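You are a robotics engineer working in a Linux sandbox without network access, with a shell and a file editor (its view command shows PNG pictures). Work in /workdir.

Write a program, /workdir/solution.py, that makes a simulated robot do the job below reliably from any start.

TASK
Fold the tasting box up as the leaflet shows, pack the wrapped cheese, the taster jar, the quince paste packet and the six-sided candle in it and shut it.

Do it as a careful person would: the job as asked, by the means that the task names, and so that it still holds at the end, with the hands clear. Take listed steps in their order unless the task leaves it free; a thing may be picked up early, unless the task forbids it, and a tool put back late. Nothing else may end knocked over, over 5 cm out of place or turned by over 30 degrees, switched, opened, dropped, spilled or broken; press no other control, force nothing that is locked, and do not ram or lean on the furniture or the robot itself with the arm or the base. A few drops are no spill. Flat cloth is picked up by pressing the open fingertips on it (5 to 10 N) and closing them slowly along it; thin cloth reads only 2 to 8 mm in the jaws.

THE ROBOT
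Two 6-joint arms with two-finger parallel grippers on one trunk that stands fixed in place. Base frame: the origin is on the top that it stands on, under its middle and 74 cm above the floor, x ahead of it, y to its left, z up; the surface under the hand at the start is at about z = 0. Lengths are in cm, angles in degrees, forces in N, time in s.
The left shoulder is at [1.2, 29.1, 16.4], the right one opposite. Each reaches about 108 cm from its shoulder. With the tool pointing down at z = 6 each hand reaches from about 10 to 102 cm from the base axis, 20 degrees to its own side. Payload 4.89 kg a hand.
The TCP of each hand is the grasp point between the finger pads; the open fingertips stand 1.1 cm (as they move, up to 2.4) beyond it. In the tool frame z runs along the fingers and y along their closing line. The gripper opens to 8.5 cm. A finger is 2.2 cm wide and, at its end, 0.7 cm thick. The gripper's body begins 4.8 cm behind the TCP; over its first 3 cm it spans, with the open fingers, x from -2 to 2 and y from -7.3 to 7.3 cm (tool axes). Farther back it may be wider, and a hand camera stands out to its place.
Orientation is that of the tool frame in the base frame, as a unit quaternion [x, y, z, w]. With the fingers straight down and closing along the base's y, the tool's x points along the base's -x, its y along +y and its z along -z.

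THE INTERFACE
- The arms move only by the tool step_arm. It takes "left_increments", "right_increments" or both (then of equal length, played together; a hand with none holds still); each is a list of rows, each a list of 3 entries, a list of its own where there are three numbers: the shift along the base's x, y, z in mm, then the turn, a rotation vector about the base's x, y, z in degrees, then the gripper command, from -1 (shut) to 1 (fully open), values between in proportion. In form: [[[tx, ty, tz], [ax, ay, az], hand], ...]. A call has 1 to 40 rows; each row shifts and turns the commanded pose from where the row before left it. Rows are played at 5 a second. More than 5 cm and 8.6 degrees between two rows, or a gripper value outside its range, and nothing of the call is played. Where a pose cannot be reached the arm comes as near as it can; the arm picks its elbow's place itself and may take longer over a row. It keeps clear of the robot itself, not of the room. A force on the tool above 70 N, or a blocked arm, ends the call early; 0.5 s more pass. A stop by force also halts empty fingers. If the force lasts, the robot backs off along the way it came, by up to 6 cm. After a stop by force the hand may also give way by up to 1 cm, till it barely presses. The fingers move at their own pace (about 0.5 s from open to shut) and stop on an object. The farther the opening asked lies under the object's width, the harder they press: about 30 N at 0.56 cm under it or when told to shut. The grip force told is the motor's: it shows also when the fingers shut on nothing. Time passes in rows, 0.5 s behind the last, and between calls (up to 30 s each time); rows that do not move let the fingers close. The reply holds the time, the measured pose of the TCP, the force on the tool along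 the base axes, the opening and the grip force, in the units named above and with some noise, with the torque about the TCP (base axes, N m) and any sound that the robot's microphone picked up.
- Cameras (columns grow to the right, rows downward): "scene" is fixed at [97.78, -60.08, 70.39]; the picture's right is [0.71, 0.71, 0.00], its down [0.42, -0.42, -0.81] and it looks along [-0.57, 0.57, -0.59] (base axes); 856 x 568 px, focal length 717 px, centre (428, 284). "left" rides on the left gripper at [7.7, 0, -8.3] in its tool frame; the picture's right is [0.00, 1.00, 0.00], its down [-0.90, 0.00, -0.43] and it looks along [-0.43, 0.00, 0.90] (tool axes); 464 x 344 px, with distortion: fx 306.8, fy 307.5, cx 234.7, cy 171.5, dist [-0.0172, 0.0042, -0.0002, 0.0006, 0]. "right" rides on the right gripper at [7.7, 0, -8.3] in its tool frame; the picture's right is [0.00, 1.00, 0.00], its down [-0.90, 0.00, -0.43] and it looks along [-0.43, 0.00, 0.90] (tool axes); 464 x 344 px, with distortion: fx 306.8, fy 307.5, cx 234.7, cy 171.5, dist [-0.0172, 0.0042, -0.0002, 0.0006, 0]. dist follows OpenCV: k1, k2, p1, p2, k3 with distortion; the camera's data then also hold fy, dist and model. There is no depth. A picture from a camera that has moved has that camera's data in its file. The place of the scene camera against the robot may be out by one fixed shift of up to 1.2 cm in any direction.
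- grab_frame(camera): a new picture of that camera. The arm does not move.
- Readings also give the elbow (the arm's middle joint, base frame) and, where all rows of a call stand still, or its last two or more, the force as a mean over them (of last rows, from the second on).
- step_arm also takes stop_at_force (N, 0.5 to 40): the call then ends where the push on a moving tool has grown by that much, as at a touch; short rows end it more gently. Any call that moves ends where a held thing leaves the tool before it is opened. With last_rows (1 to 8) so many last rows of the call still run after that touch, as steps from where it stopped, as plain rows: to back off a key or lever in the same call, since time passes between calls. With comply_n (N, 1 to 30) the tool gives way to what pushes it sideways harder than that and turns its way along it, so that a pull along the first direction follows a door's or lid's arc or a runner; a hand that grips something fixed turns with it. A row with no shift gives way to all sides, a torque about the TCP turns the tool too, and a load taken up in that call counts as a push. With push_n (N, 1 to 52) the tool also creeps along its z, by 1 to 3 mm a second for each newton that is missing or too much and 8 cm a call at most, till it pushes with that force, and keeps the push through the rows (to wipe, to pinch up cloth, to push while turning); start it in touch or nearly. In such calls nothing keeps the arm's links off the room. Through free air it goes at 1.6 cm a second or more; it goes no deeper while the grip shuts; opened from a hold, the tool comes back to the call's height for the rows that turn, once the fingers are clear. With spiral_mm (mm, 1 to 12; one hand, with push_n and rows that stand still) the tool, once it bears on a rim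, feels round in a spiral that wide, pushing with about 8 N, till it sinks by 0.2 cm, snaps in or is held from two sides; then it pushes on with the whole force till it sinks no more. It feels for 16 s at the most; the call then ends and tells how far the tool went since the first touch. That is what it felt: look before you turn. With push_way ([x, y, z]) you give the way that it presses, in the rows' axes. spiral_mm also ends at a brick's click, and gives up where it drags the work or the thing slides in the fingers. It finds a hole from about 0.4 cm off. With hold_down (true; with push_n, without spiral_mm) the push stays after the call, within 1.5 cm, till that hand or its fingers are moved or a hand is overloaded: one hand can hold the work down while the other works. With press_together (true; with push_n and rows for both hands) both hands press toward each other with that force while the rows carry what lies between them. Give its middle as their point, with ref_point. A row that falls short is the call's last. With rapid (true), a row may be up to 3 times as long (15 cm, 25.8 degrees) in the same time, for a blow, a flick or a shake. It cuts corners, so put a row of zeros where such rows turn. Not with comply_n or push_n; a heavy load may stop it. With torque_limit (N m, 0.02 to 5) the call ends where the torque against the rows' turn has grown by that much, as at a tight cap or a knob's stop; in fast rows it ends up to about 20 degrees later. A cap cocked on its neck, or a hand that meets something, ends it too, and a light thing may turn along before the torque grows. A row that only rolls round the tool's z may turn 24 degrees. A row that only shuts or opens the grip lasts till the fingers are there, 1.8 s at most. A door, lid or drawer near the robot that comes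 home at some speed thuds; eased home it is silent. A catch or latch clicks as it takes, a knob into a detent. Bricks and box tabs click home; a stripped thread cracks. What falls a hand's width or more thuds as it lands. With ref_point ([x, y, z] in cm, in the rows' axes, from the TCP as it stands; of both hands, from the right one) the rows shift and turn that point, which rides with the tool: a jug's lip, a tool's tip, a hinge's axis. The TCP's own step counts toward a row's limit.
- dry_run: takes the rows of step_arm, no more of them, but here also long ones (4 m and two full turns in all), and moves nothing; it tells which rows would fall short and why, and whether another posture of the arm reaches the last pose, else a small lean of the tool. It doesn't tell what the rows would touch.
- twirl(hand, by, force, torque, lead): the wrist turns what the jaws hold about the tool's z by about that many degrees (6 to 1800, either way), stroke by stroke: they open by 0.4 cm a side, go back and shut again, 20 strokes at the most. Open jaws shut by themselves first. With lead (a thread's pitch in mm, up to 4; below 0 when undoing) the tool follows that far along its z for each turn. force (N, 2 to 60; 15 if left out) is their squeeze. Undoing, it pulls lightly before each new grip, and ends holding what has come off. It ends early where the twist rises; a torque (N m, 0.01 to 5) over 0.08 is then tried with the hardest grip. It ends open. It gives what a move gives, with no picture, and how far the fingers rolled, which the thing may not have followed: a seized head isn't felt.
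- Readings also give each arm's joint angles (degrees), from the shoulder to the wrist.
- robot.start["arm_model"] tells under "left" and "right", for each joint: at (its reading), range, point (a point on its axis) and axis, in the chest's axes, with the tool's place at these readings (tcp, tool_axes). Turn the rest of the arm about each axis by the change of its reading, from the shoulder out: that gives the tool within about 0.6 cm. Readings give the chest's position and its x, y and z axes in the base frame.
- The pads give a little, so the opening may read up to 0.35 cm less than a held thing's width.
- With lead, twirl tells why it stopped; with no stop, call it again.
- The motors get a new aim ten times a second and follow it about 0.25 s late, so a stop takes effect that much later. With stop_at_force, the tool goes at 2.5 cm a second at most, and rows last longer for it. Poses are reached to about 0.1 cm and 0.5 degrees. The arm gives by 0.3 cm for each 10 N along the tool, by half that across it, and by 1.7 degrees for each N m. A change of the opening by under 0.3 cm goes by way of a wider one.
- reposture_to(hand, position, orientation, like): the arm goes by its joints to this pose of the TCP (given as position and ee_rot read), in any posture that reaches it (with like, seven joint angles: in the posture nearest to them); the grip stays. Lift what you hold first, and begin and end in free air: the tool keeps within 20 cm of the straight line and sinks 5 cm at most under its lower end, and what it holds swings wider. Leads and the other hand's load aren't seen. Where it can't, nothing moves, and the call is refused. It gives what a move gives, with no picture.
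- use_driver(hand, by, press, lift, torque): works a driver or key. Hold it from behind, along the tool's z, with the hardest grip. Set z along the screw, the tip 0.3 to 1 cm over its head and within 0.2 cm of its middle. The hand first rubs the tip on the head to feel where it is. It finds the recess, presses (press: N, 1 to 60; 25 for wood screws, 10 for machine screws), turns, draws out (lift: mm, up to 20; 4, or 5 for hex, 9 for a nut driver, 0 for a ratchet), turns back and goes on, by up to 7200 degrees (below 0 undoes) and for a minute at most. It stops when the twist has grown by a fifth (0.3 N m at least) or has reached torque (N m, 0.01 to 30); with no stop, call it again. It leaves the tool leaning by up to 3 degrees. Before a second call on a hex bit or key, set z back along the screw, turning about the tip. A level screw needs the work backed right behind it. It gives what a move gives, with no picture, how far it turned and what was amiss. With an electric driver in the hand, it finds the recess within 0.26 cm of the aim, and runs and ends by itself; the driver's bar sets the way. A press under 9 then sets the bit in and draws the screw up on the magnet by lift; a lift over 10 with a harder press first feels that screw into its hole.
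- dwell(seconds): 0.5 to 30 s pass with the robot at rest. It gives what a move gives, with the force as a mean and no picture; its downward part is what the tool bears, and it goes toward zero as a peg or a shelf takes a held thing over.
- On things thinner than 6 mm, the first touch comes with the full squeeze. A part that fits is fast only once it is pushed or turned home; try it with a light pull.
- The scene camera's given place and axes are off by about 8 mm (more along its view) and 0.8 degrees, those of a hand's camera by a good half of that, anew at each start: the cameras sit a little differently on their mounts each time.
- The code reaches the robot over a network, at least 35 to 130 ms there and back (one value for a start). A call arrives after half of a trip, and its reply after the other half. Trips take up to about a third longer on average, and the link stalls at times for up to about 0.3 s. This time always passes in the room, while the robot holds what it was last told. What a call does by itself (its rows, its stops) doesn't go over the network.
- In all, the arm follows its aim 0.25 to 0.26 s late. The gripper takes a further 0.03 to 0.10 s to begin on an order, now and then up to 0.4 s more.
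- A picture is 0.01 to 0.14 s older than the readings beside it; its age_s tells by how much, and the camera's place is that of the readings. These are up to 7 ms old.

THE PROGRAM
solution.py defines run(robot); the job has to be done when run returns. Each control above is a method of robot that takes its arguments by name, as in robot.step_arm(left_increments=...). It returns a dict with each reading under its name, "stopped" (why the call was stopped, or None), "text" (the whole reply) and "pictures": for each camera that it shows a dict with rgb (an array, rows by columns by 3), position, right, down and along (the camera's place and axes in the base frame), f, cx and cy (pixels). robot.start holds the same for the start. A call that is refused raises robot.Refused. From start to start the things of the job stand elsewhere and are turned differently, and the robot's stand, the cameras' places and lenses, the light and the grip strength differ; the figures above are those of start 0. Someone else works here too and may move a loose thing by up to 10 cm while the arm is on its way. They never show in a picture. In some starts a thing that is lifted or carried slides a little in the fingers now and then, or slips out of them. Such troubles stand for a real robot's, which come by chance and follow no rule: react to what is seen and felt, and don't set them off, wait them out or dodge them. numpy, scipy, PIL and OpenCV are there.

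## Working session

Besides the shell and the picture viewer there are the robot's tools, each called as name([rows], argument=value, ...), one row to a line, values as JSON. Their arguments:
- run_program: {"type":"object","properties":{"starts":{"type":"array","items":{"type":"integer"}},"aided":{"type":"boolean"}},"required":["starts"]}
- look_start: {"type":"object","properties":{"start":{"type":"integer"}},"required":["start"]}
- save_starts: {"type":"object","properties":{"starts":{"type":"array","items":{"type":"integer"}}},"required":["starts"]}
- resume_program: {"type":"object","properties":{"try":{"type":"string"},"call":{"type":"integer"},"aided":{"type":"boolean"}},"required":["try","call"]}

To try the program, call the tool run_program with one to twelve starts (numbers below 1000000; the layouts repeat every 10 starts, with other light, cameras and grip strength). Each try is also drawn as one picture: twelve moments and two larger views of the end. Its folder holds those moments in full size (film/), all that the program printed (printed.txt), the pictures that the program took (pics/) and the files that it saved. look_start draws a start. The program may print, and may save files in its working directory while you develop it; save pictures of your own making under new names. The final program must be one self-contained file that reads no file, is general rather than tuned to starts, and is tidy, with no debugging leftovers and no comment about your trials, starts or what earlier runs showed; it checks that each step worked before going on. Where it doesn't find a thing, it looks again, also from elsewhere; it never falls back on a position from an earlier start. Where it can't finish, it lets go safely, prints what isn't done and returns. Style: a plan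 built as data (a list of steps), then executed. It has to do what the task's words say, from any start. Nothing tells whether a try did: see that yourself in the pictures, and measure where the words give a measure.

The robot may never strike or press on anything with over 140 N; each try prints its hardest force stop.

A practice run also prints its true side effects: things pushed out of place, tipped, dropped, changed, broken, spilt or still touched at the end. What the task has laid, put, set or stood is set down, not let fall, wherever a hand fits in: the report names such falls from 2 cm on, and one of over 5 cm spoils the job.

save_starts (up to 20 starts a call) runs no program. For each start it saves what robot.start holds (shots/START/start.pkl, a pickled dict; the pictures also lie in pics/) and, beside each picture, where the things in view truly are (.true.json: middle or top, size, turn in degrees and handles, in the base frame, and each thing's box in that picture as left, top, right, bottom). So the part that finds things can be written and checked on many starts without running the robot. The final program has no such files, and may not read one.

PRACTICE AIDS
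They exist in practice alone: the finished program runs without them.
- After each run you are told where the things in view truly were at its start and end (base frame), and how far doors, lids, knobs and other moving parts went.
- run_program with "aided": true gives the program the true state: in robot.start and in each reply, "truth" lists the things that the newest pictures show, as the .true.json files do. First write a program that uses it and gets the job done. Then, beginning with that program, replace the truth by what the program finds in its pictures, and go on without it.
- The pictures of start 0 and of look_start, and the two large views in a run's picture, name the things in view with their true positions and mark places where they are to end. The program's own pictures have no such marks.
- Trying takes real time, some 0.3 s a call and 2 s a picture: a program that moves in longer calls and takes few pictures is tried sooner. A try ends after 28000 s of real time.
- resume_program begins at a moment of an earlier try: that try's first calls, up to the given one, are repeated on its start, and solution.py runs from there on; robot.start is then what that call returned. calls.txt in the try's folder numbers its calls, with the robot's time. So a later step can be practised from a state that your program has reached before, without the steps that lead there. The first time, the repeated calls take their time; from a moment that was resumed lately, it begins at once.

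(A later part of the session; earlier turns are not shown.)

```bash
cd /workdir; cat src/g_*.py
```

```text
# ---------------------------------------------------------------- doing the job

CAMERAS = (*HANDS, 'scene')
SPREADS = {'base': 4, 'back wall': 10, 'lid': 8, 'flap': 8}        # how far resting angles may be off; others: 3
DRAG = .68                                                         # the blank follows a fingertip on it by this share


class Job:
    """The robot at work: looking, getting about, and what the steps have in common."""

    def __init__(self, robot):
        self.robot, self.arms, self.room = robot, Arms(robot), Room()
        self.fixes = {camera: np.zeros(6) for camera in CAMERAS}
        self.in_touch = set()

    # ---- getting about

    def balls_of(self, hand):
        return arm_balls(hand, [self.arms.pose(hand)])[0]

    def clear_at(self, hand, poses, second=None):
        """How clear an arm would be at some poses of all that is known, and of the second arm's balls."""
        B, clear = self.room.clear_at(hand, poses, self.room.slabs(self.room.things, box=True))
        return clear if second is None else np.fmin(clear, apart(B, second))

    def travel(self, hand, goal):
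        """Takes a hand to a pose through free air; tells whether there was a way."""
        for _ in range(3):
            start = self.arms.pose(hand)
            if np.linalg.norm(start.p - goal.p) < .4 and np.linalg.norm(start.R - goal.R) < .03:
                break
            for room in (2.2, 1., .2):
                path = self.room.route(hand, start, goal, self.balls_of(other(hand)), max(start.w, goal.w), room)
                if path is not None:
                    break
            else:
                return False
            q = np.vstack([np.linspace(a, b, 2 + int(np.abs(b - a).max() / 6))[1:] for a, b in zip(path, path[1:])])
            with suppress(OutOfReach):
                self.arms.go(hand, *(Pose(p, R, goal.w) for p, R in zip(*tool_at(hand, q))), speed=4.5, still=2)
            self.arms.settle(hand)
        if self.arms.aim[hand].w != goal.w:
            self.arms.shift(hand, 0, goal.w, still=2)
        return np.linalg.norm(self.arms.pose(hand).p - goal.p) < .4

    def make_way(self, hand, poses):
        """Moves an arm aside, if need be, so that the other hand can go to some poses."""
        q = np.array([joints(other(hand), pose.p, pose.R) for pose in (self.arms.pose(other(hand)), *poses)])
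        q = q[np.isfinite(q).all(1)]
        q = np.vstack([q[:1], *(np.linspace(a, b, 6)[1:] for a, b in zip(q, q[1:]))])
        wanted = balls(other(hand), q, np.full(len(q), OPEN))
        if apart(wanted, self.balls_of(hand)).min() > 4:
            return
        now = joints(hand, *self.arms.pose(hand)[:2])
        q = np.array([(a, b, c, b + c, 90, now[5]) for a in range(-90, 31, 15) for b in (-45, -30, -15, 0, 15) for c in (70, 90, 110, 125)])
        B, clear = self.room.clearance(hand, q, np.full(len(q), OPEN), self.room.slabs(box=True))
        between = apart(B[:, None], wanted).min(1)
        cost = np.linalg.norm((q - now)[:, :3], axis=1) - 8 * np.minimum(between, 14) + 999 * ((clear < 3) | (B[:, -1, 2] < 22))
        if not any(self.travel(hand, Pose(*tool_at(hand, q[i]), self.arms.aim[hand].w)) for i in np.argsort(cost)[:4]):
            raise Trouble(f'the {hand} arm cannot make way')

    def bring(self, goals, stay=None):
        """Takes hands to poses in free air; an arm that is in the way moves aside, unless it has to stay."""
        left = dict(goals)
        for _ in range(3):
            for hand in [*left, *left]:
                if hand in left and self.travel(hand, left[hand]):
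                    del left[hand]
            if not left:
                return
            hand = next(iter(left))
            if other(hand) == stay:
                break
            self.make_way(other(hand), [moved(left[hand], 8 * UP), left[hand]])
            left = {hand: goals[hand], **goals}
        raise Trouble('there is no way for the arms')

    def above(self, hand, pose, heights, second=None):
        """A pose raised by the first of some heights at which it is well clear."""
        poses = [moved(pose, height * UP) for height in heights]
        return poses[np.minimum(self.clear_at(hand, poses, second), 2.4).argmax()]

    def go(self, hand, *way, **options):
        """Moves along poses of the box's frame."""
        return self.arms.go(hand, *(placed(self.room.place, pose) for pose in way), **options)

    def tip(self, hand):
        pose = self.arms.pose(hand)
        return take(self.room.place, pose.p + tip_length(pose.w) * pose.R[:, 2])

    def force(self, hand):
        return self.arms.force(hand) @ turn(self.room.place[2])

    def let_go(self, *hands):
        """Lifts hands off the box, and on to where their cameras overlook it."""
        for hand in hands:
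            if hand in self.in_touch:
                self.arms.back_off(hand, 7 * UP)
                self.in_touch.remove(hand)
            self.arms.settle(hand)
            self.travel(hand, self.above(hand, self.arms.aim[hand], (10, 6, 3, 0), self.balls_of(other(hand))))

    def retreat(self):
        """After trouble: opens the fingers a little and draws them back along themselves."""
        for hand in HANDS:
            pose = self.arms.pose(hand)
            if hand not in self.in_touch and pose.p[2] < 22:
                self.arms.settle(hand)
                self.arms.shift(hand, 0, min(OPEN, pose.w + 1.5) if self.arms.last[hand + '_grasp_force'] > 5 and pose.w > .15 else None)
                self.arms.back_off(hand, -6 * pose.R[:, 2])
        self.let_go(*HANDS)

    # ---- looking

    def look(self, *cameras):
        poses = {hand: self.arms.pose(hand) for hand in HANDS}
        return [View(camera, self.robot.grab_frame(camera=camera)['pictures'][camera], poses, self.fixes) for camera in cameras]

    def look_at(self, hand, point, azimuth, height=31):
        """A view of a point by a hand's camera, as near as can be from the side of an azimuth."""
        hows = np.array(list(product((0, 20, 35), range(-180, 180, 20), range(-120, 121, 20))))
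        poses = [leaning(point + height * UP + 11 * heading(azimuth + side) + height * sind(lean) * heading(azimuth + towards),
                         lean, azimuth + towards, side - towards, OPEN) for lean, towards, side in hows]
        cost = 3 * hows[:, 0] + np.abs(hows[:, 2]) + 999 * (self.clear_at(hand, poses) < 3)
        if cost.min() > 999:
            return []
        self.make_way(other(hand), [poses[cost.argmin()]])
        self.bring({hand: poses[cost.argmin()]})
        return self.look(hand)

    def look_round(self, azimuths):
        """Views from high up, with the hands turned to each of some azimuths."""
        views = []
        for azimuth in azimuths:
            self.bring({hand: Pose(np.array([34, 27, 45]) * MIRROR[hand], tool(-UP, -heading(azimuth) * MIRROR[hand]), OPEN)
                        for hand in HANDS})
            views += self.look(*HANDS)
        return views + self.look('scene')

    def search(self, views, pattern, cell, yaws, near=None, within=13):
        """The score and place of a pattern, near a place or anywhere on the table."""
        middle, half = (near[:2], within) if near is not None else (self.room.table[0][:2], np.abs(turn(self.room.table[0][2])[:2, :2]) @ self.room.table[1])
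        area = np.column_stack([middle - half, middle + half]).ravel()
        return match(views, pattern, area, cell, yaws, lambda spots: self.room.inside(spots) > -1)

    def find_leaflet(self, views):
        score, place = self.search(views, leaflet_pattern(), 1, range(0, 360, 4))
        if score > .3:
            self.room.leaflet = self.search(views, leaflet_pattern(), .5, place[2] + np.arange(-6, 7), place, 3)[1]
        return score > .3

    def find_thing(self, name, views, near=None):
        """Looks for a thing away from the other ones; tells whether it was found."""
        thing, room = THINGS[name], self.room
        others = room.thing_circles(set(room.things) - {name})
        pattern = thing_pattern(thing, .25)
        middle, half = (near[:2], 13) if near is not None else (room.table[0][:2], np.abs(turn(room.table[0][2])[:2, :2]) @ room.table[1])

        def allowed(spots):
            return (room.inside(spots) > 0) & (np.linalg.norm(spots[..., None, :] - others[:, :2], axis=-1) > 4).all(-1)

        area = np.column_stack([middle - half, middle + half]).ravel()
        score, place = match(views, pattern, area, .5, np.arange(0, thing.period, 15), allowed)
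        area = np.column_stack([place[:2] - 1, place[:2] + 1]).ravel()
        score, place = match(views, thing_pattern(thing, .1), area, .1, place[2] + np.arange(-12, 13, 3) * (thing.period > 15))
        if score > .25:
            room.things[name] = place
        return score > .25

    def survey(self):
        """Finds the table and all on it, and sets the cameras' mounts right by the blank's outline."""
        room = self.room
        views = self.look('scene')
        self.arms.play({hand: [self.above(hand, moved(self.arms.aim[hand], -self.arms.aim[hand].p[2] * UP), (45, 40, 35))] for hand in HANDS})
        for azimuths in ((90, 20, -50, -125, -175), (-150, -90, -15, 55, 120)):
            views += self.look_round(azimuths)
            room.set_table(*find_table(views))
            score, place = self.search(views, box_pattern({}), 1, range(-180, 180, 4))
            if score < .5:
                continue
            room.place = fit_box(views, place, {}, {}, (2, 1, .5, .3), CAMERAS).place
            if all([self.find_leaflet(views)] + [self.find_thing(name, views) for name in ('candle', 'cheese', 'quince paste', 'jar')]):
                break
        if room.place is None:
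            raise Trouble('the box was not found')
        for hand, (y, side) in product(HANDS, ((-8, 80), (22, -80))):
            point = put(room.place, y * Y)
            home = SHOULDER * MIRROR[hand] - point
            views += self.look_at(hand, point, np.degrees(np.arctan2(home[1], home[0])) + side)
        room.place = fit_box(views, room.place, {}, {}, (1, .5, .3, .3), CAMERAS).place

    def measure(self, views, unsure):
        """Fits the box's place and angles to some views; tells whether they show enough of it."""
        room = self.room
        loose = {name: SPREADS.get(name, 3) for name in [*room.angles, *unsure, *['base'] * ('back wall' in room.angles)]
                 if name in unsure or name not in room.locked}
        place, angles = search_box(views, room.inside, room.place, room.angles, loose, unsure)
        fit = fit_box(views, place, angles, loose)
        if fit.share < .25 or fit.count < 30 or max(fit.doubt['x'], fit.doubt['y'], fit.doubt['yaw'] / 4) > .15:
            return False
        room.place, room.angles = fit.place, fit.angles
        return True

    def locate(self, unsure=()):
        """Finds the box's place and angles anew; hands that are free look from elsewhere if need be."""
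        views = self.look(*CAMERAS)
        for hand, azimuth in [(None, 0), *product([hand for hand in HANDS if not self.in_touch], (90, 270))]:
            views += self.look_at(hand, put(self.room.place, 5 * Y), azimuth) if hand else []
            if self.measure(views, list(unsure)):
                return
        raise Trouble('the box cannot be seen well enough')

    # ---- what the steps have in common

    def take_up(self, step, choice):
        """Brings the hands near to where a step begins and finds the box from there."""
        place, hand, second = self.room.place, choice.hand, other(choice.hand)
        way = [placed(place, pose) for pose in choice.ways[0]]
        goals = {}
        if choice.helps[0]:
            seat = placed(place, choice.helps[0][0])
            goals[second] = self.above(second, seat, (8, 6, 4) if seat.p[2] < 9 else (0, 3))
            near = np.vstack(arm_balls(second, [seat, goals[second]]))
        else:
            self.make_way(second, way)
            near = np.vstack([self.balls_of(second)] * 2)
        poses = [moved(way[0], height * UP) for height in (12, 8, 4, 0)]
        clear = np.minimum(*(self.clear_at(hand, poses, some) for some in np.split(near, 2)))
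        goals[hand] = poses[np.minimum(clear, 2.4).argmax()]
        self.bring(goals)
        self.locate(step.accepts)
        if np.abs((self.room.place - place) * [1, 1, .4]).max() > 1.5:
            raise Trouble('the box has moved')
        self.bring(goals)

    def hold_down(self, hand, seat):
        self.go(hand, moved(seat, 1.4 * UP))
        if not self.arms.touch(hand, -2.5 * UP):
            raise Trouble('the holding hand felt no card')
        self.in_touch.add(hand)
        self.arms.press(hand, -UP, 48, hold_down=True, comply_n=2)

    def feel_table(self, hand, pose):
        """The height to ask of fingertips, now just over a pose, so that they brush the table."""
        self.arms.touch(hand, placed(self.room.place, moved(pose, -.4 * UP)).p - self.arms.aim[hand].p)
        floor = self.tip(hand)[2] - .06
        if floor < -.2:
            self.go(hand, pose, still=3)
            floor = -self.tip(hand)[2]
        self.go(hand, moved(pose, floor * UP))
        return floor

    def bear_on(self, hand, pose, inward, load):
        """Presses fingers on the card's edge, which a pose just touches; gives how far past it they aim."""
        depth = load / 35
        for _ in range(7):
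            self.go(hand, moved(pose, depth * inward), speed=.4, still=3)
            lack = load + self.force(hand) @ inward
            if -.17 * load < lack < .1 * load:
                return depth
            depth += min(.3, (lack + .5) / 30)
        raise Trouble("the fingers did not get a purchase on the card's edge")

    def pinch(self, hand, what):
        self.arms.shift(hand, 0, 0, still=4)
        if not .1 < self.arms.width(hand) < .8:
            raise Trouble(f'the fingers missed {what}')

    # ---- moving the box and the things

    def stroke(self, goal):
        """Slides the box towards a goal: by a side wall, or by a fingertip on it while it is flat."""
        room = self.room
        walls = [side for side in (RIGHT, LEFT) if room.angles.get(f'{SIDE_NAME[side]} side', 0) > 70]
        move = goal - room.place
        if walls:
            grips = [leaning((side * 9.3, y, 3.4), lean, *how, 2.4) for lean in (0, 20, 38) for side in walls
                     for y in (0, -5, 5) for how in product((90, 270), (0, 180))]
        else:
            grips = [leaning((0, y, CARD), lean, *how) for lean in (5, 22, 40) for y in (0, 5)
                     for how in product(range(0, 360, 45), range(0, 360, 90))]
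            move = move * [1, 1, 0] * min(1 / DRAG, 14 / np.linalg.norm(move[:2]))
        hand, grip, part = room.best_stroke(grips, move)
        self.make_way(other(hand), [placed(room.place + t * part * move, moved(grip, up * UP)) for t in (0, .5, 1) for up in (0, 12)])
        self.bring({hand: self.above(hand, placed(room.place, grip), (14, 10, 7))})
        self.locate()
        self.bring({hand: placed(room.place, moved(grip, 7 * UP))})
        way = [placed(room.place + t * move, grip) for t in steps(0, part, .02)]
        if walls:
            self.go(hand, grip)
            self.pinch(hand, 'the side wall')
            self.arms.go(hand, *(moved(pose, w=0) for pose in way[::2] + way[-1:]), speed=1, still=2)
            self.arms.shift(hand, 0, grip.w, still=2)
            room.place = room.place + part * move
        else:
            self.go(hand, moved(grip, 1.4 * UP))
            self.arms.touch(hand, -2.5 * UP)
            self.arms.press(hand, -UP, 12)
            self.arms.shift(hand, part * move, speed=.8, push_n=12, push_way=[0, 0, -1])
            room.place = room.place + DRAG * part * move
        self.in_touch.add(hand)
        self.let_go(hand)
        self.locate()

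    def slide(self, goal):
        room = self.room
        for name, near in zip(list(room.things), room.slide_gaps(goal[None], room.thing_circles(room.things))[0] < 1.5):
            if near:
                self.park(name, goal)
        for _ in range(7):
            left = (goal - room.place) * [1, 1, .4 if room.angles else 0]
            if np.abs(left).max() < .8:
                break
            self.stroke(goal)

    def carry(self, name, goals, floor, leans):
        """Takes a thing to one of some goals; tells whether a hand could reach both."""
        room, arms, period = self.room, self.arms, THINGS[name].period
        for _ in range(4):
            found = room.best_carry(name, goals, leans)
            if not found:
                return False
            hand, grip, start, goal = found
            self.make_way(other(hand), [placed(place, moved(grip, up * UP)) for place in (start, goal) for up in (14, 0, 8)])
            self.bring({hand: self.above(hand, placed(start, moved(grip, w=OPEN)), (15, 12, 10))})
            if not self.find_thing(name, self.look(hand), start):
                self.seek(name)
            elif np.linalg.norm((room.things[name] - start)[:2]) < 1.5:
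                break
        else:
            raise Trouble(f'the {name} does not stay put')
        start = np.array([*room.things[name][:2], start[2] + (room.things[name][2] - start[2] + period / 2) % period - period / 2])
        wide, tight = moved(grip, w=min(OPEN, grip.w + 2)), moved(grip, w=grip.w - 1)
        arms.go(hand, placed(start, moved(wide, 4 * UP)))
        if arms.go(hand, placed(start, wide), speed=.5, stop_at_force=6):
            raise Trouble(f'the fingers came down on something by the {name}')
        arms.go(hand, placed(start, tight), still=4)
        del room.things[name]
        try:
            self.check_held(hand, name, grip.w)
            arms.shift(hand, 8 * UP)
            self.check_held(hand, name, grip.w)
            arrived = self.travel(hand, placed(goal, moved(tight, 8 * UP)))
            self.check_held(hand, name, grip.w)
            start, floor = (goal, floor) if arrived else (start, 0)
            arms.go(hand, placed(start, moved(tight, (floor + 1.5) * UP)))
            arms.touch(hand, -2.2 * UP)
            self.check_held(hand, name, grip.w)
            arms.shift(hand, 0, grip.w + 1, still=3)
            arms.back_off(hand, 8 * UP)
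        finally:
            room.things[name] = start
        return arrived

    def check_held(self, hand, name, width):
        if abs(self.arms.width(hand) - width) > .75:
            raise Trouble(f'the {name} is not in the fingers')

    def seek(self, name):
        """Looks for a thing that is not where it was, from farther and farther off."""
        room = self.room
        near = room.things.get(name)
        if near is not None:
            hand = HANDS[int(near[1] < 0)]
            if self.find_thing(name, self.look_at(hand, near * [1, 1, 0], 180, 36) + self.look('scene'), near):
                return
        if not self.find_thing(name, self.look_round((90, 20, -50, -125))):
            raise Trouble(f'the {name} was not found')

    def park(self, name, goal, hands=HANDS):
        """Sets a thing down out of the box's way, where an upright hand can take it again."""
        goals = self.room.free_places(name, goal, hands)
        if not len(goals) or not self.carry(name, goals, 0, (0, 20, 35)):
            raise Trouble(f'the {name} cannot be moved to a better place')

    def pack(self, step):
        room, name = self.room, step.thing
        if name not in room.things:
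            self.seek(name)
        goals = np.array([[*put(room.place, slot * [1, 1, 0])[:2], room.place[2] + slot[2]] for slot in step.slots])
        if not self.carry(name, goals, CARD, [0]):
            self.park(name, room.place, [hand for hand in HANDS if room.clear_at(hand, [placed(goal, grasp(name)) for goal in goals], room.slabs())[1].max() > TIGHT])
            if not self.carry(name, goals, CARD, [0]):
                raise Trouble(f'no hand can pack the {name}')
        del room.things[name]
        room.packed.add(name)
        self.let_go(min(HANDS, key=lambda hand: self.arms.pose(hand).p[2]))

    def arrange(self, coming, tried):
        """The way to do the next step; the box is slid and things are put aside if they have to be."""
        room, step, slides = self.room, coming[0], 0
        for _ in range(8):
            loose = [name for name in room.things if name != getattr(step, 'thing', None)]
            choice, bare = room.choose(step, loose, tried), room.choose(step, [])
            if not slides and (not bare or bare.score < ROOMY) or not bare and slides < 3:
                slides += 1
                goal = room.better_place(coming, steps(-60, 60, 7.5)) if room.angles else room.better_place(coming[:1], [0])
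                if goal is not None:
                    self.slide(goal)
            elif choice:
                return choice
            elif bare and loose:
                self.park(min(loose, key=lambda name: (room.choose(step, [name]) or (0,))[0]), room.place)
        raise Trouble('there is no room for it')

    def do(self, coming):
        """Does the first of the coming steps and checks it; tells whether it came off in a few tries."""
        step, tried = coming[0], []
        for _ in range(4):
            try:
                tried.append(self.arrange(coming, tried))
                step.do(self, tried[-1])
                self.locate(step.accepts)
                if step.done(self.room):
                    return True
                print(f'{step.name}: it did not stay')
            except Trouble as trouble:
                print(f'{step.name}: {trouble}')
                self.retreat()
                self.locate(step.accepts)
        return False


def run(robot):
    angles = {}
    for step in PLAN:
        step.prepare(angles)
        angles = step.after
    job, coming = Job(robot), list(PLAN)
    try:
        job.survey()
        while coming and job.do(coming):
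            del coming[0]
    except (Trouble, robot.Refused) as trouble:
        print(trouble)
    if coming:
        job.retreat()
        print('Not done: ' + '; '.join(step.name for step in coming))
```

```bash
cd /workdir; cat src/d_*.py; cat dev/wrap.py dev/mk.py dev/mock1.py dev/why.py dev/brief.py dev/lg.sh
```

```text
# ---------------------------------------------------------------- seeing

def ramp(value, low, high):
    return np.clip((value - low) / (high - low), 0, 1)


def tints(rgb):
    """Red against green and green against blue, free of brightness."""
    log = np.log(rgb + 6)
    return log[..., 0] - log[..., 1], log[..., 1] - log[..., 2]


def like_card(rgb):
    a, b = tints(rgb)
    return ramp(a, .03, .11) * ramp(a, .62, .48) * ramp(b, .1, .2) * ramp(b, .85, .65)


def like_table(rgb):
    a, b = tints(rgb)
    return ramp(a, -.14, -.24) * ramp(b, .22, .14) * ramp(b, -.3, -.2)


def like_background(rgb):
    a, b = tints(rgb)
    return ramp(a + np.minimum(b, 0), -.04, -.14)


def like_paper(rgb):
    a, b = tints(rgb)
    return ramp(a, -.14, -.06) * ramp(a, .2, .12) * ramp(b, -.14, -.05) * ramp(b, .32, .2) * ramp(rgb[..., 1], 45, 70)


def like_red(rgb):
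    a, b = tints(rgb)
    return ramp(a, .5, .8) * ramp(b, .6, .4)


def like_yellow(rgb):
    a, b = tints(rgb)
    return ramp(a, -.05, .03) * ramp(b, .55, .8)


def like_thing(rgb):
    return 1 - like_background(rgb)


LOOKS = {'white': like_paper, 'red': like_red, 'yellow': like_yellow}


class View:
    """A picture, its camera and the robot's own parts that hide something in it."""

    def __init__(self, camera, picture, poses, fixes):
        self.camera, self.fixes = camera, fixes
        self.rgb = picture['rgb'].astype(np.float32)
        self.position = np.array(picture['position'], float)
        self.axes = np.column_stack([picture[name] for name in ('right', 'down', 'along')])
        self.focal = np.array([picture['f'], picture.get('fy', picture['f'])])
        self.centre = np.array([picture['cx'], picture['cy']])
        self.dist = picture.get('dist', np.zeros(5))
        coarse = np.dstack(np.meshgrid(*(np.arange(2, n + 2, 4) for n in self.rgb.shape[1::-1])))
        self.rays = np.dstack([(coarse - self.centre) / self.focal, np.ones(coarse.shape[:2])]) @ self.axes.T
        self.depth = first_hit(self.position, self.rays, robot_balls(poses, camera))

    @property
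    def eye(self):
        return self.position + self.axes @ self.fixes[self.camera][:3]

    def project(self, points):
        """Pixels of points, and whether they lie in the picture."""
        axes = self.axes @ Rotation.from_rotvec(self.fixes[self.camera][3:], degrees=True).as_matrix()
        d = (points - self.eye) @ axes
        x, y = np.clip(np.moveaxis(d[..., :2] / np.maximum(d[..., 2:], .1), -1, 0), -1.5, 1.5)
        k1, k2, p1, p2, k3 = self.dist
        r = x * x + y * y
        s = 1 + r * (k1 + r * (k2 + r * k3))
        pixels = self.centre + self.focal * np.stack([x * s + 2 * p1 * x * y + p2 * (r + 2 * x * x),
                                                      y * s + 2 * p2 * x * y + p1 * (r + 2 * y * y)], -1)
        return pixels, (d[..., 2] > 3) & ((pixels > 4) & (pixels < np.array(self.rgb.shape[1::-1]) - 5)).all(-1)

    def colours(self, pixels):
        return np.stack([map_coordinates(self.rgb[..., c], [pixels[..., 1], pixels[..., 0]], order=1, mode='nearest')
                         for c in range(3)], -1)

    def shows(self, points):
        """Pixels of points, and whether nothing of the robot is in the way."""
        pixels, seen = self.project(points)
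        column, row = (pixels[seen] // 4).astype(int).T
        seen[seen] = self.depth[row, column] > np.linalg.norm(points[seen] - self.eye, axis=-1)
        return pixels, seen


def robot_balls(poses, camera):
    """The balls (x, y, z, radius) of the robot that may be in a camera's way."""
    parts = [MAST]
    for hand, pose in poses.items():
        some = np.column_stack([arm_balls(hand, [pose])[0], RADII])
        parts.append(np.vstack([some[LINKS], some[-8:]]) if hand == camera else some)
    return np.vstack(parts)


def first_hit(eye, rays, parts):
    """How far each ray goes from the eye before it meets one of the balls."""
    middles = parts[:, :3] - eye
    along = rays / np.linalg.norm(rays, axis=-1, keepdims=True) @ middles.T
    hit = (dot(middles, middles) - along ** 2 < (parts[:, 3] + .2) ** 2) & (along > 0)
    return np.where(hit, along, np.inf).min(-1)


def border(outline, spacing=.7):
    """Points along a convex outline, each with its outward normal."""
    outline, found = np.asarray(outline, float), []
    for a, b in zip(outline, np.roll(outline, -1, 0)):
        normal = unit([b[1] - a[1], a[0] - b[0]])
        normal *= np.sign(normal @ (a - outline.mean(0)))
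        n = max(1, round(np.linalg.norm(b - a) / spacing))
        found += [[*(a + (b - a) * (k + .5) / n), 0, *normal, 0] for k in range(n)]
    return np.array(found)


BORDERS = [border(panel.outline) for panel in PANELS.values()]
EDGE_PANEL = np.repeat(np.arange(len(PANELS)), [len(some) for some in BORDERS])
EDGE_POINT, EDGE_NORMAL = np.split(np.vstack(BORDERS), 2, 1)
EDGE_POINT[(EDGE_POINT[:, 1] < -20.7) & (np.abs(np.abs(EDGE_POINT[:, 0]) - 5) < 1.7), 1] -= .28      # the tabs
BLOOM = .45                                 # pixels by which bright card spreads over the dark table


def carried(frames, panels, points):
    """Points of the flat blank, each taken along by its panel."""
    R, t = (np.array([frames[name][i] for name in PANELS])[panels] for i in (0, 1))
    return (R @ points[..., None])[..., 0] + t


def silhouette(frames, eye):
    """The box's outline as an eye sees it: panels, points of the blank, and points just outside of them."""
    at = carried(frames, EDGE_PANEL, EDGE_POINT)
    up, out = (carried(frames, EDGE_PANEL, EDGE_POINT + d) - at for d in (UP, EDGE_NORMAL))
    ray = at + up * CARD / 2 - eye
    upper = (dot(up, ray) < 0) != (dot(out, ray) < 0)
    at = at + up * CARD * upper[:, None]
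    away = np.cross(np.cross(up, out), ray)
    away *= np.sign(dot(away, out + up * np.where(upper, 1, -1)[:, None]))[:, None]
    away /= np.linalg.norm(away, axis=1, keepdims=True)
    free = np.ones(len(at), bool)
    for name, edge in zip(PANELS, BORDERS):
        R, t = frames[name]
        origin, rays = (eye - t) @ R, (at + .2 * away - eye) @ R
        hit = origin + rays * ((CARD / 2 - origin[2]) / rays[:, 2:])
        free &= (hit @ edge[:, 3:].T - dot(edge[:, :3], edge[:, 3:])).max(1) > .12
    return EDGE_PANEL[free], (EDGE_POINT + UP * CARD * upper[:, None])[free], (at + away / 2)[free]


def find_edges(view, frames, reach):
    """Where the picture has the box's outline, looking `reach` cm to both sides of the expected one."""
    panels, points, beside = silhouette(frames, view.eye)
    at = carried(frames, panels, points)
    pixels, seen = view.shows(at)
    panels, points, at, beside, pixels = (a[seen] for a in (panels, points, at, beside, pixels))
    normals = view.project(beside)[0] - pixels
    scale = 2 * np.linalg.norm(normals, axis=1, keepdims=True)
    normals *= 2 / scale
    far = int(np.clip(reach * scale.max(initial=0), 2, 40))
    s = np.arange(-far - 4, far + 5)
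    colours = view.colours(pixels[:, None] + s[:, None] * normals[:, None])
    card, back, s = like_card(colours), like_background(colours), s[4:-4]
    fit = np.minimum(card[:, :-8] + card[:, 1:-7] + card[:, 2:-6], back[:, 6:-2] + back[:, 7:-1] + back[:, 8:]) / 3
    step = colours[:, 3:-5, 0] - colours[:, 5:-3, 0]
    fit = (fit > .6) * (np.abs(s) <= reach * scale + 2) * np.maximum(step, 0) / (1 + np.abs(s) / (reach * scale + 2))
    found, pixels = fit.max(1) > 6, pixels + s[fit.argmax(1), None] * normals
    colours = view.colours(pixels[:, None] + np.arange(-3.5, 3.6, .5)[:, None] * normals[:, None])
    warmth = colours @ [1, -.6, -.2]
    inner, outer = warmth[:, :3].mean(1, keepdims=True), warmth[:, -3:].mean(1, keepdims=True)
    offset = ((warmth[:, 3:-3] - outer) / np.maximum(inner - outer, 1)).sum(1) / 2 - 2.25
    found &= np.abs(offset) < 1.5
    return [a[found] for a in (panels, points, pixels + (offset[:, None] - BLOOM) * normals, normals, scale[:, 0])], len(found)


Fit = namedtuple('Fit', 'place angles doubt share count')
MOUNT_ERROR = {'left': [.3] * 3 + [.35] * 3, 'right': [.3] * 3 + [.35] * 3, 'scene': [.6] * 3 + [.6] * 3}


def fit_box(views, place, angles, loose, reaches=(1.2, .6, .3), cameras=()):
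    """Fits the box's place, the `loose` angles (name: spread) and the `cameras`' mounts to the outline in views."""
    fixes = views[0].fixes
    prior = np.concatenate([place, [angles.get(name, 0) for name in loose], np.zeros(6 * len(cameras))])
    spread = np.concatenate([[3, 3, 10], list(loose.values())] + [MOUNT_ERROR[name] for name in cameras])
    x = np.concatenate([prior[:3 + len(loose)]] + [fixes[name] for name in cameras])

    def frames_of(x):
        fixes.update(zip(cameras, x[3 + len(loose):].reshape(-1, 6)))
        return panel_frames(x[:3], {**angles, **dict(zip(loose, x[3:]))})

    def misses(x):
        frames = frames_of(x)
        return np.concatenate([dot(view.project(carried(frames, panels, points))[0] - pixels, normals)
                               / np.hypot(1, .06 * scale) for view, (panels, points, pixels, normals, scale) in edges])

    for reach in reaches:
        edges, expected = zip(*(find_edges(view, frames_of(x), reach) for view in views))
        edges = list(zip(views, edges))
        for width in (1 + 5 * reach, .5 + 3 * reach, .5 + reach):
            miss = misses(x)
            slope = np.column_stack([(misses(x + d) - miss) / .01 for d in .01 * np.eye(len(x))])
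            weighed = slope.T / (1 + (miss / width) ** 2) ** 2 / 3
            spreads = np.linalg.inv(weighed @ slope + np.diag(spread ** -2.))
            x = x - spreads @ (weighed @ miss + (x - prior) / spread ** 2)
    good = int((np.abs(misses(x)) < 1.5).sum())
    doubt = np.sqrt(np.diag(spreads))
    return Fit(x[:3], {**angles, **dict(zip(loose, x[3:]))}, dict(zip(['x', 'y', 'yaw', *loose], doubt)),
               good / max(1, sum(expected)), good)


def card_evidence(view, inside):
    """The picture at a quarter of its size: 1 for card over the table, -1 for bare table, else 0."""
    rgb = cv2.resize(view.rgb, view.depth.shape[::-1], interpolation=cv2.INTER_AREA)
    ground = view.position - view.rays * view.position[2] / np.minimum(view.rays[..., 2:], -.01)
    return (like_card(rgb) * (inside(ground) > 1.5) - like_table(rgb)) * np.isinf(view.depth)


def search_box(views, inside, place, angles, loose, unsure):
    """Shifts the box and bends its `loose` panels till they cover the card in the views; `unsure` ones may be anywhere."""
    evidence = [card_evidence(view, inside) for view in views]
    prior = np.array([*place, *(angles.get(name, 0) for name in loose)], float)
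    spread = np.array([3, 3, 10, *(40 if name in unsure else size for name, size in loose.items())])
    cuts = np.cumsum([len(some) for some in BORDERS])[:-1]

    def merit(x):
        frames = panel_frames(x[:3], {**angles, **dict(zip(loose, x[3:]))})
        points, total = carried(frames, EDGE_PANEL, EDGE_POINT + UP * CARD / 2), 0
        for view, chart in zip(views, evidence):
            mask = np.zeros(chart.shape, np.uint8)
            for outline in np.split(np.int32(view.project(points)[0] * 4 - 6), cuts):
                cv2.fillPoly(mask, [outline], 1, shift=4)
            total += chart[mask > 0].sum()
        return total - 8 * (((x - prior) / spread) ** 2).sum()

    x, axes = prior, np.diag([1, 1, 2] + [5] * len(loose))
    best = merit(x)
    for size in (4, 2, 1, .5):
        moves = [sign * size * axis for axis in axes for sign in (1, -1)]
        moves += [k * axes[3 + list(loose).index(name)] for name in unsure for k in range(-27, 16, 3) if size > 1]
        for _ in range(6):
            before = best
            for move in moves:
                if (x + move)[3:].min(initial=0) > -60 and (tried := merit(x + move)) > best:
                    best, x = tried, x + move
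            if best == before:
                break
    return x[:3], {**angles, **dict(zip(loose, x[3:]))}


def plan_view(views, like, z, xs, ys):
    """A level plane as the views show it: 1 where it looks alike, -1 where not, 0 where it is not seen."""
    points = np.dstack([*np.meshgrid(xs, ys, indexing='ij'), np.full((len(xs), len(ys)), z)])
    total, weight = np.zeros(points.shape[:2]), np.full(points.shape[:2], .02)
    for view in views:
        pixels, seen = view.shows(points)
        near = (50 / np.linalg.norm(points[seen] - view.eye, axis=-1)) ** 2
        total[seen] += near * (2 * like(view.colours(pixels[seen])) - 1)
        weight[seen] += near
    return total / weight


def match(views, pattern, area, cell, yaws, allowed=None):
    """The best place in an area (x0, x1, y0, y1) for a pattern: layers of look, height, points and weight."""
    half = int(max(np.linalg.norm(points, axis=1).max() for _, _, points, _ in pattern) / cell) + 2
    xs, ys = (np.arange(a - half * cell, b + (half + 1) * cell, cell) for a, b in (area[:2], area[2:]))
    planes = {key: plan_view(views, *key, xs, ys) for key in {layer[:2] for layer in pattern}}
    spots = np.dstack(np.meshgrid(xs[half:-half], ys[half:-half], indexing='ij'))
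    barred = 0 if allowed is None else 9 * ~allowed(spots)
    best = -np.inf, None
    for yaw in yaws:
        score = 0
        for like, z, points, weight in pattern:
            kernel = np.zeros((2 * half + 1,) * 2)
            np.add.at(kernel, tuple(np.rint(points @ turn(yaw)[:2, :2].T / cell).astype(int).T + half), weight / len(points))
            score = score + cv2.filter2D(planes[like, z], -1, kernel)[half:-half, half:-half]
        score = score - barred
        if score.max() > best[0]:
            best = score.max(), np.array([*spots[score >= score.max()][0], yaw])
    return best


def band(outlines, low, high, cell):
    """Points that lie from `low` to `high` outside of some convex outlines (under 0: inside)."""
    corners = np.vstack(outlines)
    points = np.dstack(np.meshgrid(*(np.arange(a - high, b + high, cell) for a, b in
                                     zip(corners.min(0), corners.max(0))))).reshape(-1, 2)
    edges = [border(outline, 99) for outline in outlines]
    out = np.min([(points @ e[:, 3:5].T - dot(e[:, :3], e[:, 3:])).max(1) for e in edges], 0)
    return points[(out >= low) & (out <= high)]


def box_pattern(angles):
    lying = [corners[:, :2] for corners in panel_corners(angles).values() if corners[:, 2].max() < 2.5]
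    return [(like_card, .2, band(lying, -99, .1, 1), .6), (like_card, .2, band(lying, .6, 3.5, 1), -.4)]


def leaflet_pattern():
    half, across = BOARD_WIDTH / 2, np.arange(-20.5, 21)
    pattern = [(like_table, 0, np.array([(x, BOARD_EDGE[1] - y) for x in across for y in (1, 2)]), .15)]
    for up in (1, 8, 15, 22, 28.5):
        _, y, z = BOARD_EDGE + BOARD_UP * up
        pattern += [(like_paper, z, np.array([(x, y) for x in across]), .11),
                    (like_paper, z, np.array([(s * (half + x), y) for s in (1, -1) for x in (1, 2, 3)]), -.04)]
    _, y, z = BOARD_EDGE + BOARD_UP * (BOARD_LENGTH + 2)
    return pattern + [(like_paper, z, np.array([(x, y) for x in across]), -.1)]
< truncated lines 310-344 >
... s.clock = r.get('clock', s.clock)
        for o in r.get('truth') or []: s.T[o['name']] = dict(o, n=s.n)
    def angles(s, age=1e9): return {n: s.T[t]['now'] for n, t in PN.items() if t in s.T and 'now' in s.T[t] and s.n - s.T[t]['n'] <= age}
    def place(s):
        b = s.T.get('tasting box')
        if not b: return None
        A, B = [(0, 0)], [b['centre'][:2]]
        for n, at in (('front wall', (0, FRONT_Y)), ('back wall', (0, BACK_Y)), ('right side', (SIDE_X, 0)), ('left side', (-SIDE_X, 0))):
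            if PN[n] in s.T and s.T[PN[n]]['n'] == b['n'] and 'pivot' in s.T[PN[n]]: A.append(at); B.append(s.T[PN[n]]['pivot'][:2])
        if len(A) < 3: return np.array([*b['centre'][:2], b['yaw']])
        A, B = np.array(A) @ [1, 1j], np.array(B) @ [1, 1j]; z = ((B - B.mean()) * np.conj(A - A.mean())).sum(); z /= abs(z); c = B.mean() - z * A.mean()
        return np.array([c.real, c.imag, np.degrees(np.angle(z))])
    def grab_frame(s, **k):
        r = s.r.grab_frame(**k); s.n += 1; s.grabs += 1; s.eat(r); return r
    def step_arm(s, **k):
        r = s.r.step_arm(**k); s.n += 1; s.eat(r); P = s.place(); P = np.zeros(3) if P is None else P
        who = [f'{f.function}' for f in inspect.stack(0)[1:8] if f.function not in ('play', 'go', 'shift', 'run', 'do', '<genexpr>')][:2]
        t = f'{s.n} {s.clock:.0f}s {"<".join(who)}'
        for h in HANDS:
            R = Rotation.from_quat(r[h + '_ee_rot']).as_matrix(); w = max(0, r[h + '_grip_width']); F = np.array(r[h + '_ft_force']) @ turn(P[2])
            if h + '_increments' in k: t += f' {h[0].upper()}{len(k[h + "_increments"])} tip{fl(take(P, np.array(r[h + "_position"]) + tip_length(w) * R[:, 2]), 2)} w{w:.2f} F{fl(F, 0)}'
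            elif np.abs(F).max() > 3: t += f' {h[0]}F{fl(F, 0)}'
        now = {n: round(a) for n, a in s.angles().items()}; now['at'] = fl(P); now['tilt'] = s.T.get('tasting box', {}).get('tilt')
        for n, tn in {**TN, 'leaflet': 'leaflet'}.items():
            if tn in s.T: now[n] = fl([*s.T[tn]['centre'], s.T[tn]['yaw']]) + (f'tilt{s.T[tn]["tilt"]}' if s.T[tn].get('tilt') else '')
        t += ' | ' + ' '.join(f'{AB.get(n, n)}={a}' for n, a in now.items() if s.old.get(n, 0) != a); s.old = now
        s.log(t, ('STOP ' + r['stopped'][:110]) if r['stopped'] else '', ' '.join(re.findall(r'heard: (.*)', r['text']) + re.findall(r'row \d+: [^;]*; short by [^;)]*', r['text'])))
        return r
class Dev(Job):
    records = []
    def look(s, *cameras):
        first = s.robot.grabs; views = Job.look(s, *cameras)
        for i, v in enumerate(views): v.tag = (first + i, v.camera, {h: tuple(s.arms.pose(h)) for h in HANDS})
        return views
    def state(s): 
        r = s.room
        return dict(n=s.robot.n, table=r.table, fence=r.fence, leaflet=r.leaflet, place=r.place, angles=dict(r.angles), things=dict(r.things), packed=set(r.packed), locked=set(r.locked), fixes=dict(s.fixes))
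    def record(s, kind, views, **k):
        s.records.append(dict(kind=kind, views=[v.tag for v in views], state=s.state(), T=dict(s.robot.T), true=(s.robot.place(), s.robot.angles()), **k))
        pickle.dump(s.records, open('records.pkl', 'wb'))
    def measure(s, views, unsure):
        s.record('measure', views, unsure=list(unsure)); t = time.process_time(); ok = Job.measure(s, views, unsure); S, r = s.robot, s.room
        P, A = S.place(), S.angles()
        if P is None: S.log('   SEE', ok, fl(r.place, 2), {AB[n]: round(a) for n, a in r.angles.items()}); return ok
        e = r.place - P; e[2] = wrap(e[2]); bad = {n: r.angles[n] - A[n] for n in r.angles if n in A and abs(r.angles[n] - A[n]) > 4}
        S.log(f'   SEE#{len(s.records) - 1}', ok, 'err', fl(e, 2), ' '.join(f'{AB[n]}:{r.angles[n]:.0f}/{A[n]:.0f}' for n in bad), f'base {r.angles.get("base", 0):.0f} cpu {time.process_time() - t:.1f}')
        if HELP and (not ok or np.abs(e * [1, 1, .3]).max() > .35 or any(abs(b) > 20 and n in unsure for n, b in bad.items())):
            S.log('   HELPED'); r.place = r.place - e; r.angles.update({n: A[n] for n in [*r.angles, *unsure] if n in A}); return True
        return ok
    def find_thing(s, name, views, near=None):
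        s.record('thing', views, name=name, near=near); ok = Job.find_thing(s, name, views, near); o = s.robot.T.get(TN[name])
        if o:
            P = np.array([*o['centre'][:2], o['yaw'] + 90 * (name == 'quince paste')]); p = THINGS[name].period; e = s.room.things.get(name, P + 99) - P; e[2] = (e[2] + p / 2) % p - p / 2
            s.robot.log(f'   THING#{len(s.records) - 1}', name, ok, 'err', fl(e, 2))
            if HELP and np.abs(e * [1, 1, .04 * (p > 15)]).max() > .5: s.robot.log('   HELPED'); s.room.things[name] = P; return True
        return ok
    def find_leaflet(s, views):
        s.record('leaflet', views); ok = Job.find_leaflet(s, views); L = s.room.leaflet
        s.robot.log('   LEAFLET', ok, L is not None and fl(L)); return ok
    def arrange(s, coming, tried):
        s.tries += 1
        if s.tries > 2: raise KeyboardInterrupt
        t = time.process_time(); c = Job.arrange(s, coming, tried); s.robot.log(f'   CHOICE {c.hand} {c.how} {c.score:.1f} cpu {time.process_time() - t:.0f}'); return c
    def retreat(s):
        s.robot.log('   RETREAT', traceback.format_exc().strip().splitlines()[-1]); s.troubles = getattr(s, 'troubles', 0) + 1
        if s.troubles > TROUBLES: raise KeyboardInterrupt
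        Job.retreat(s)
    def do(s, coming):
        i = len(PLAN) - len(coming); s.robot.log(f'== {i} {coming[0].name} at call {s.robot.n}'); s.record('step', [], i=i)
        if i >= UPTO: raise KeyboardInterrupt
        s.tries = 0; return Job.do(s, coming)
    def survey(s):
        if not STATE: return Job.survey(s)
        for k, v in STATE.items():
            if k in vars(s.room): setattr(s.room, k, v)
        s.fixes.update(STATE['fixes'])
        if FIRST > 5: s.room.locked = set(RollFront.leaves); s.room.angles.update(RollFront.leaves)
PlainJob, plain_run = Job, run
def run(robot):
    S = Spy(robot, STATE['n'] if STATE else 0); angles = {}
    for step in PLAN: step.prepare(angles); angles = step.after
    job, coming = Dev(S), PLAN[FIRST:]
    try:
        job.survey()
        while coming and job.do(coming): del coming[0]
    except KeyboardInterrupt: pass
    except Exception: S.log(traceback.format_exc()); print('EXC')
    S.log('LEFT', len(coming)); print('left', len(coming), 'clock', S.clock)
"""mk.py [HELP=1] [UPTO=n] [TROUBLES=n] [from=runs/NNN_startK:step] -> solution.py with the dev wrapper; mk.py final -> plain."""
import sys,glob,pickle,numpy as np
src=''.join(open(f).read() for f in sorted(glob.glob('/workdir/src/*.py')))
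if sys.argv[1:]==['final']: open('/workdir/solution.py','w').write(src); sys.exit()
o=dict(HELP='1',UPTO='99',TROUBLES='4',FIRST='0',STATE='None'); o.update(a.split('=',1) for a in sys.argv[1:])
if 'from' in o:
    d,i=o.pop('from').split(':'); r=[r for r in pickle.load(open(f'/workdir/runs/{d}/records.pkl','rb')) if r['kind']=='step' and r['i']==int(i)][0]
    np.set_printoptions(precision=5); o['STATE']=repr(r['state']).replace('array(','np.array('); o['FIRST']=i; print('resume at call',r['state']['n'])
extra=open(o.pop('extra')).read() if 'extra' in o else ''
open('/workdir/solution.py','w').write(src+open('/workdir/dev/wrap.py').read()+''.join(f'{k} = {v}\n' for k,v in o.items())+extra)
"""Kinematic dry run of src/*.py with an oracle in place of the cameras."""
import sys,pickle,json,glob,time,os
os.environ['OMP_NUM_THREADS']=os.environ['OPENBLAS_NUM_THREADS']='1'
exec(compile(''.join(open(f).read() for f in sorted(glob.glob('/workdir/src/*.py'))),'/tmp/all.py','exec'))
open('/tmp/all.py','w').write(''.join(open(f).read() for f in sorted(glob.glob('/workdir/src/*.py'))))
np.set_printoptions(precision=1,suppress=True,linewidth=200)
L=pickle.load(open('/workdir/dev/layouts.pkl','rb'))
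for k,c in {0:(17.7,1.6,88),1:(16.2,-2.5,92),9:(17.9,1.4,89),2:(-16,8,90),3:(-26,14,90),4:(-21,11,90),6:(-21,14,90),7:(-21,13,90)}.items(): L[k]['leaflet']=np.array(c,float)
for k in (5,8): L[k]['leaflet']=np.array([*put(L[k]['leaflet'],[0,9.65,0])[:2],L[k]['leaflet'][2]])
L[6]['leaflet']=np.array([-17.4,9.3,95])
class Mock:
    class Refused(Exception): pass
    def __init__(s,k):
        s.start=pickle.load(open(f'/workdir/shots/{k}/start.pkl','rb')); s.s={a:b for a,b in s.start.items() if a!='pictures'}; s.s['text']=''; s.job=None; s.worst={}; s.calls=0
    def step_arm(s,**kw):
        s.s=dict(s.s,stopped=None,text=''); n=set(); s.calls+=1; P={}
        for h in HANDS:
            rows=kw.get(h+'_increments'); P[h]=[]
            if rows is None: continue
            n.add(len(rows)); json.dumps(rows); total=np.zeros(3)
            if 'stop_at_force' in kw and kw['stop_at_force']<5.5: rows=rows[:max(1,len(rows)*55//100)]; s.s['stopped']=f'row {len(rows)} as much as was asked'
            for d,a,g in rows:
                assert np.linalg.norm(d)<=50 and np.linalg.norm(a)<=8.6 and -1<=g<=1,(d,a,g)
                total+=d
                s.s[h+'_position']=list(np.array(s.s[h+'_position'])+np.array(d)/10); r=Rotation.from_rotvec(a,degrees=True)*Rotation.from_quat(s.s[h+'_ee_rot']); s.s[h+'_ee_rot']=list(r.as_quat()); s.s[h+'_grip_width']=4.25*(g+1)
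                P[h].append(Pose(np.array(s.s[h+'_position']),r.as_matrix(),4.25*(g+1)))
        assert len(n)==1 and 1<=max(n)<=40; s.s['clock']+=.2*max(n)+.65
        if 'push_n' in kw:
            s.s['text']='heard: click'
            for h in HANDS: s.s[h+'_ft_force']=list(-np.array(kw['push_way'])*kw['push_n'])
        B={}
        for h in HANDS:
            p=P[h] or [Pose(np.array(s.s[h+'_position']),Rotation.from_quat(s.s[h+'_ee_rot']).as_matrix(),s.s[h+'_grip_width'])]
            r=Room(); r.fence=(-99,99); B[h],c=r.clear_at(h,p,leaflet_slabs(s.leaflet))
            if P[h]: s.note('room '+h,c.min())
        s.note('arms',apart(B['left'],B['right']).min()+.5)
        return s.s
    def note(s,what,v):
        if not v>.3 and v<s.worst.get(what,9): s.worst[what]=round(float(v),1)
class Stop(BaseException): pass
class Dry(Job):
    def look(s,*c): return []
    def survey(s):
        s.arms.play({hand: [s.above(hand, moved(s.arms.aim[hand], -s.arms.aim[hand].p[2] * UP), (45, 40, 35))] for hand in HANDS})
        s.look_round((90, 20, -50, -125, -175))
        r=s.room; d=L[s.k]; r.set_table(*d['table']); r.leaflet,r.place,r.things=d['leaflet'],d['place'].copy(),dict(d['things'])
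        for hand, (y, side) in product(HANDS, ((-8, 80), (22, -80))):
            point = put(r.place, y * Y); home = SHOULDER * MIRROR[hand] - point
            s.look_at(hand, point, np.degrees(np.arctan2(home[1], home[0])) + side)
    def travel(s,hand,goal):
        t=time.time(); ok=Job.travel(s,hand,goal)
        if not ok and os.environ.get('V'): print('       no route',hand,joints(hand,*s.arms.pose(hand)[:2]),joints(hand,*goal[:2]),'other',joints(other(hand),*s.arms.pose(other(hand))[:2]),s.arms.pose(other(hand)).p,s.arms.pose(hand).p,s.clear_at(hand,[s.arms.pose(hand)],s.balls_of(other(hand))),'->',goal.p,s.clear_at(hand,[goal]),s.clear_at(hand,[goal],s.balls_of(other(hand))),round(time.time()-t,1))
        return ok
    def retreat(s): raise Stop()
    def measure(s,*a): return True
    def find_thing(s,*a): return True
    def bear_on(s,hand,pose,inward,load): s.go(hand,pose); return .4
    def feel_table(s,h,p): s.go(h,p); return 0.
    def force(s,h): return np.array([5*np.sign(s.tip(h)[0]),0,0])
    def pinch(s,h,w): s.arms.shift(h,0,0)
    def check_held(s,*a): pass
    def stroke(s,goal):
        a=s.room.place; Job.stroke(s,goal); print('     stroke',a,'->',s.room.place,'goal',goal)
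    def park(s,name,*a):
        b=s.room.things[name]; Job.park(s,name,*a); print('     park',name,b,'->',s.room.things[name])
    def arrange(s,*a):
        c=Job.arrange(s,*a); s.c=c; return c
    def do(s,coming):
        t=time.time(); s.n=0; ok=Job.do(s,coming); print(f'  {coming[0].name[:26]:26} {s.c.hand} {s.c.score:.1f} t={s.arms.last["clock"]:.0f} cpu {time.time()-t:.0f}',s.robot.worst or '',flush=True); s.robot.worst={}; return ok
if __name__=='__main__':
    t=time.time(); angles={}
    for step in PLAN: step.prepare(angles); angles=step.after
    print('prepare',round(time.time()-t,1),[[len(p.helps or ()) for v in s.options for p in v.parts] for s in PLAN])
    for k in map(int,sys.argv[1:]):
        print('==',k); r=Mock(k); r.leaflet=L[k]['leaflet']; j=Dry(r); j.k=k; j.survey(); print('survey',round(r.s['clock']),r.worst); r.worst={}; coming=list(PLAN)
        try:
            while coming and j.do(coming): del coming[0]
        except (Trouble,Stop) as e: print('TROUBLE',e)
        print('left',len(coming),'calls',r.calls)
exec(open('/workdir/dev/mock1.py').read().split("if __name__")[0])
angles={}
for step in PLAN: step.prepare(angles); angles=step.after
def room(k,i,place=None):
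    r=Room(); d=L[k]; r.set_table(*d['table']); r.leaflet,r.place,r.things=d['leaflet'],d['place'].copy() if place is None else np.array(place,float),dict(d['things']); r.angles=PLAN[i].before; return r
def parts(hand,poses,slabs):
    p,R,w=map(np.array,zip(*poses)); q=joints(hand,p,R); B=balls(hand,q,w)
    d=dict(joint=np.minimum(q - JOINT_RANGE[:, 0], JOINT_RANGE[:, 1] - q)/3,table=(B[..., 2] - RADII)[..., 2:-8],mast=gap(B, RADII, MAST[:, :3], MAST[:, 3])[:,None],self=gap(B[..., OUTER, :], RADII[OUTER], B[..., ROOT, :], RADII[ROOT])[:,None],slab=(slab_gap(B, slabs) - RADII)[...,2:])
    if np.isnan(q).any(): return 'unreach'
    n=min(d,key=lambda n:d[n].min()); return f'{n}{tuple(map(int,np.unravel_index(d[n].argmin(),d[n].shape)))}={d[n].min():.1f}'
def why(r,i,things=()):
    st=PLAN[i]; here=r.place[None]; sl=r.slabs(things); print(st.name,'rests',r.inside(put(r.place,st.rests)).min().round(1),'sweep',st.sweep.gaps(here,r.fixed_circles()).min().round(1))
    for v in st.options:
        print(' ',v.how,end=': ')
        for h in HANDS:
            for p in v.parts: print(h[0],parts(h,[placed(r.place,x) for x in p.way],sl),'help',r.best_help(h,here,p,sl,st.tall,0,4)[0].round(1),end='; ')
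        print()
import sys,re
out=[]
for l in sys.stdin:
    m=re.match(r'  (\S.{25}) (left|right) ([\d.]+) t=(\d+) cpu (\d+) ?(.*)',l)
    if m: out.append(f"{m[2][0].upper()}{m[3]}"+(f"(cpu{m[5]})" if int(m[5])>3 else '')+m[6]); t=m[4]
    elif l.startswith('prepare'): pass
    elif l.startswith('left'): print(' '.join(out),'|',l.strip(),'t',t,flush=True); out=[]
    else: out.append('<'+re.sub(r'\s+',' ',re.sub(r'goal.*','',l.strip()))[:110]+'>')
print(' '.join(out))
#!/bin/bash
# lg.sh RUN fromstep [tostep]: log without the travel lines
awk -v a="$2" -v b="${3:-$2}" '/^== /{s=$2} (s>=a && s<=b)' /workdir/runs/$1/log.txt | sed 's/STOP stopped in row \([0-9]*\).*as much as was asked.*/TOUCH\1/; s/ base 0 cpu.*//; s/-0\([,)]\)/0\1/g' | grep -v -E "${X:-^[0-9]+ [0-9]+s travel.*\| *$}" | cut -c1-${W:-190}
```

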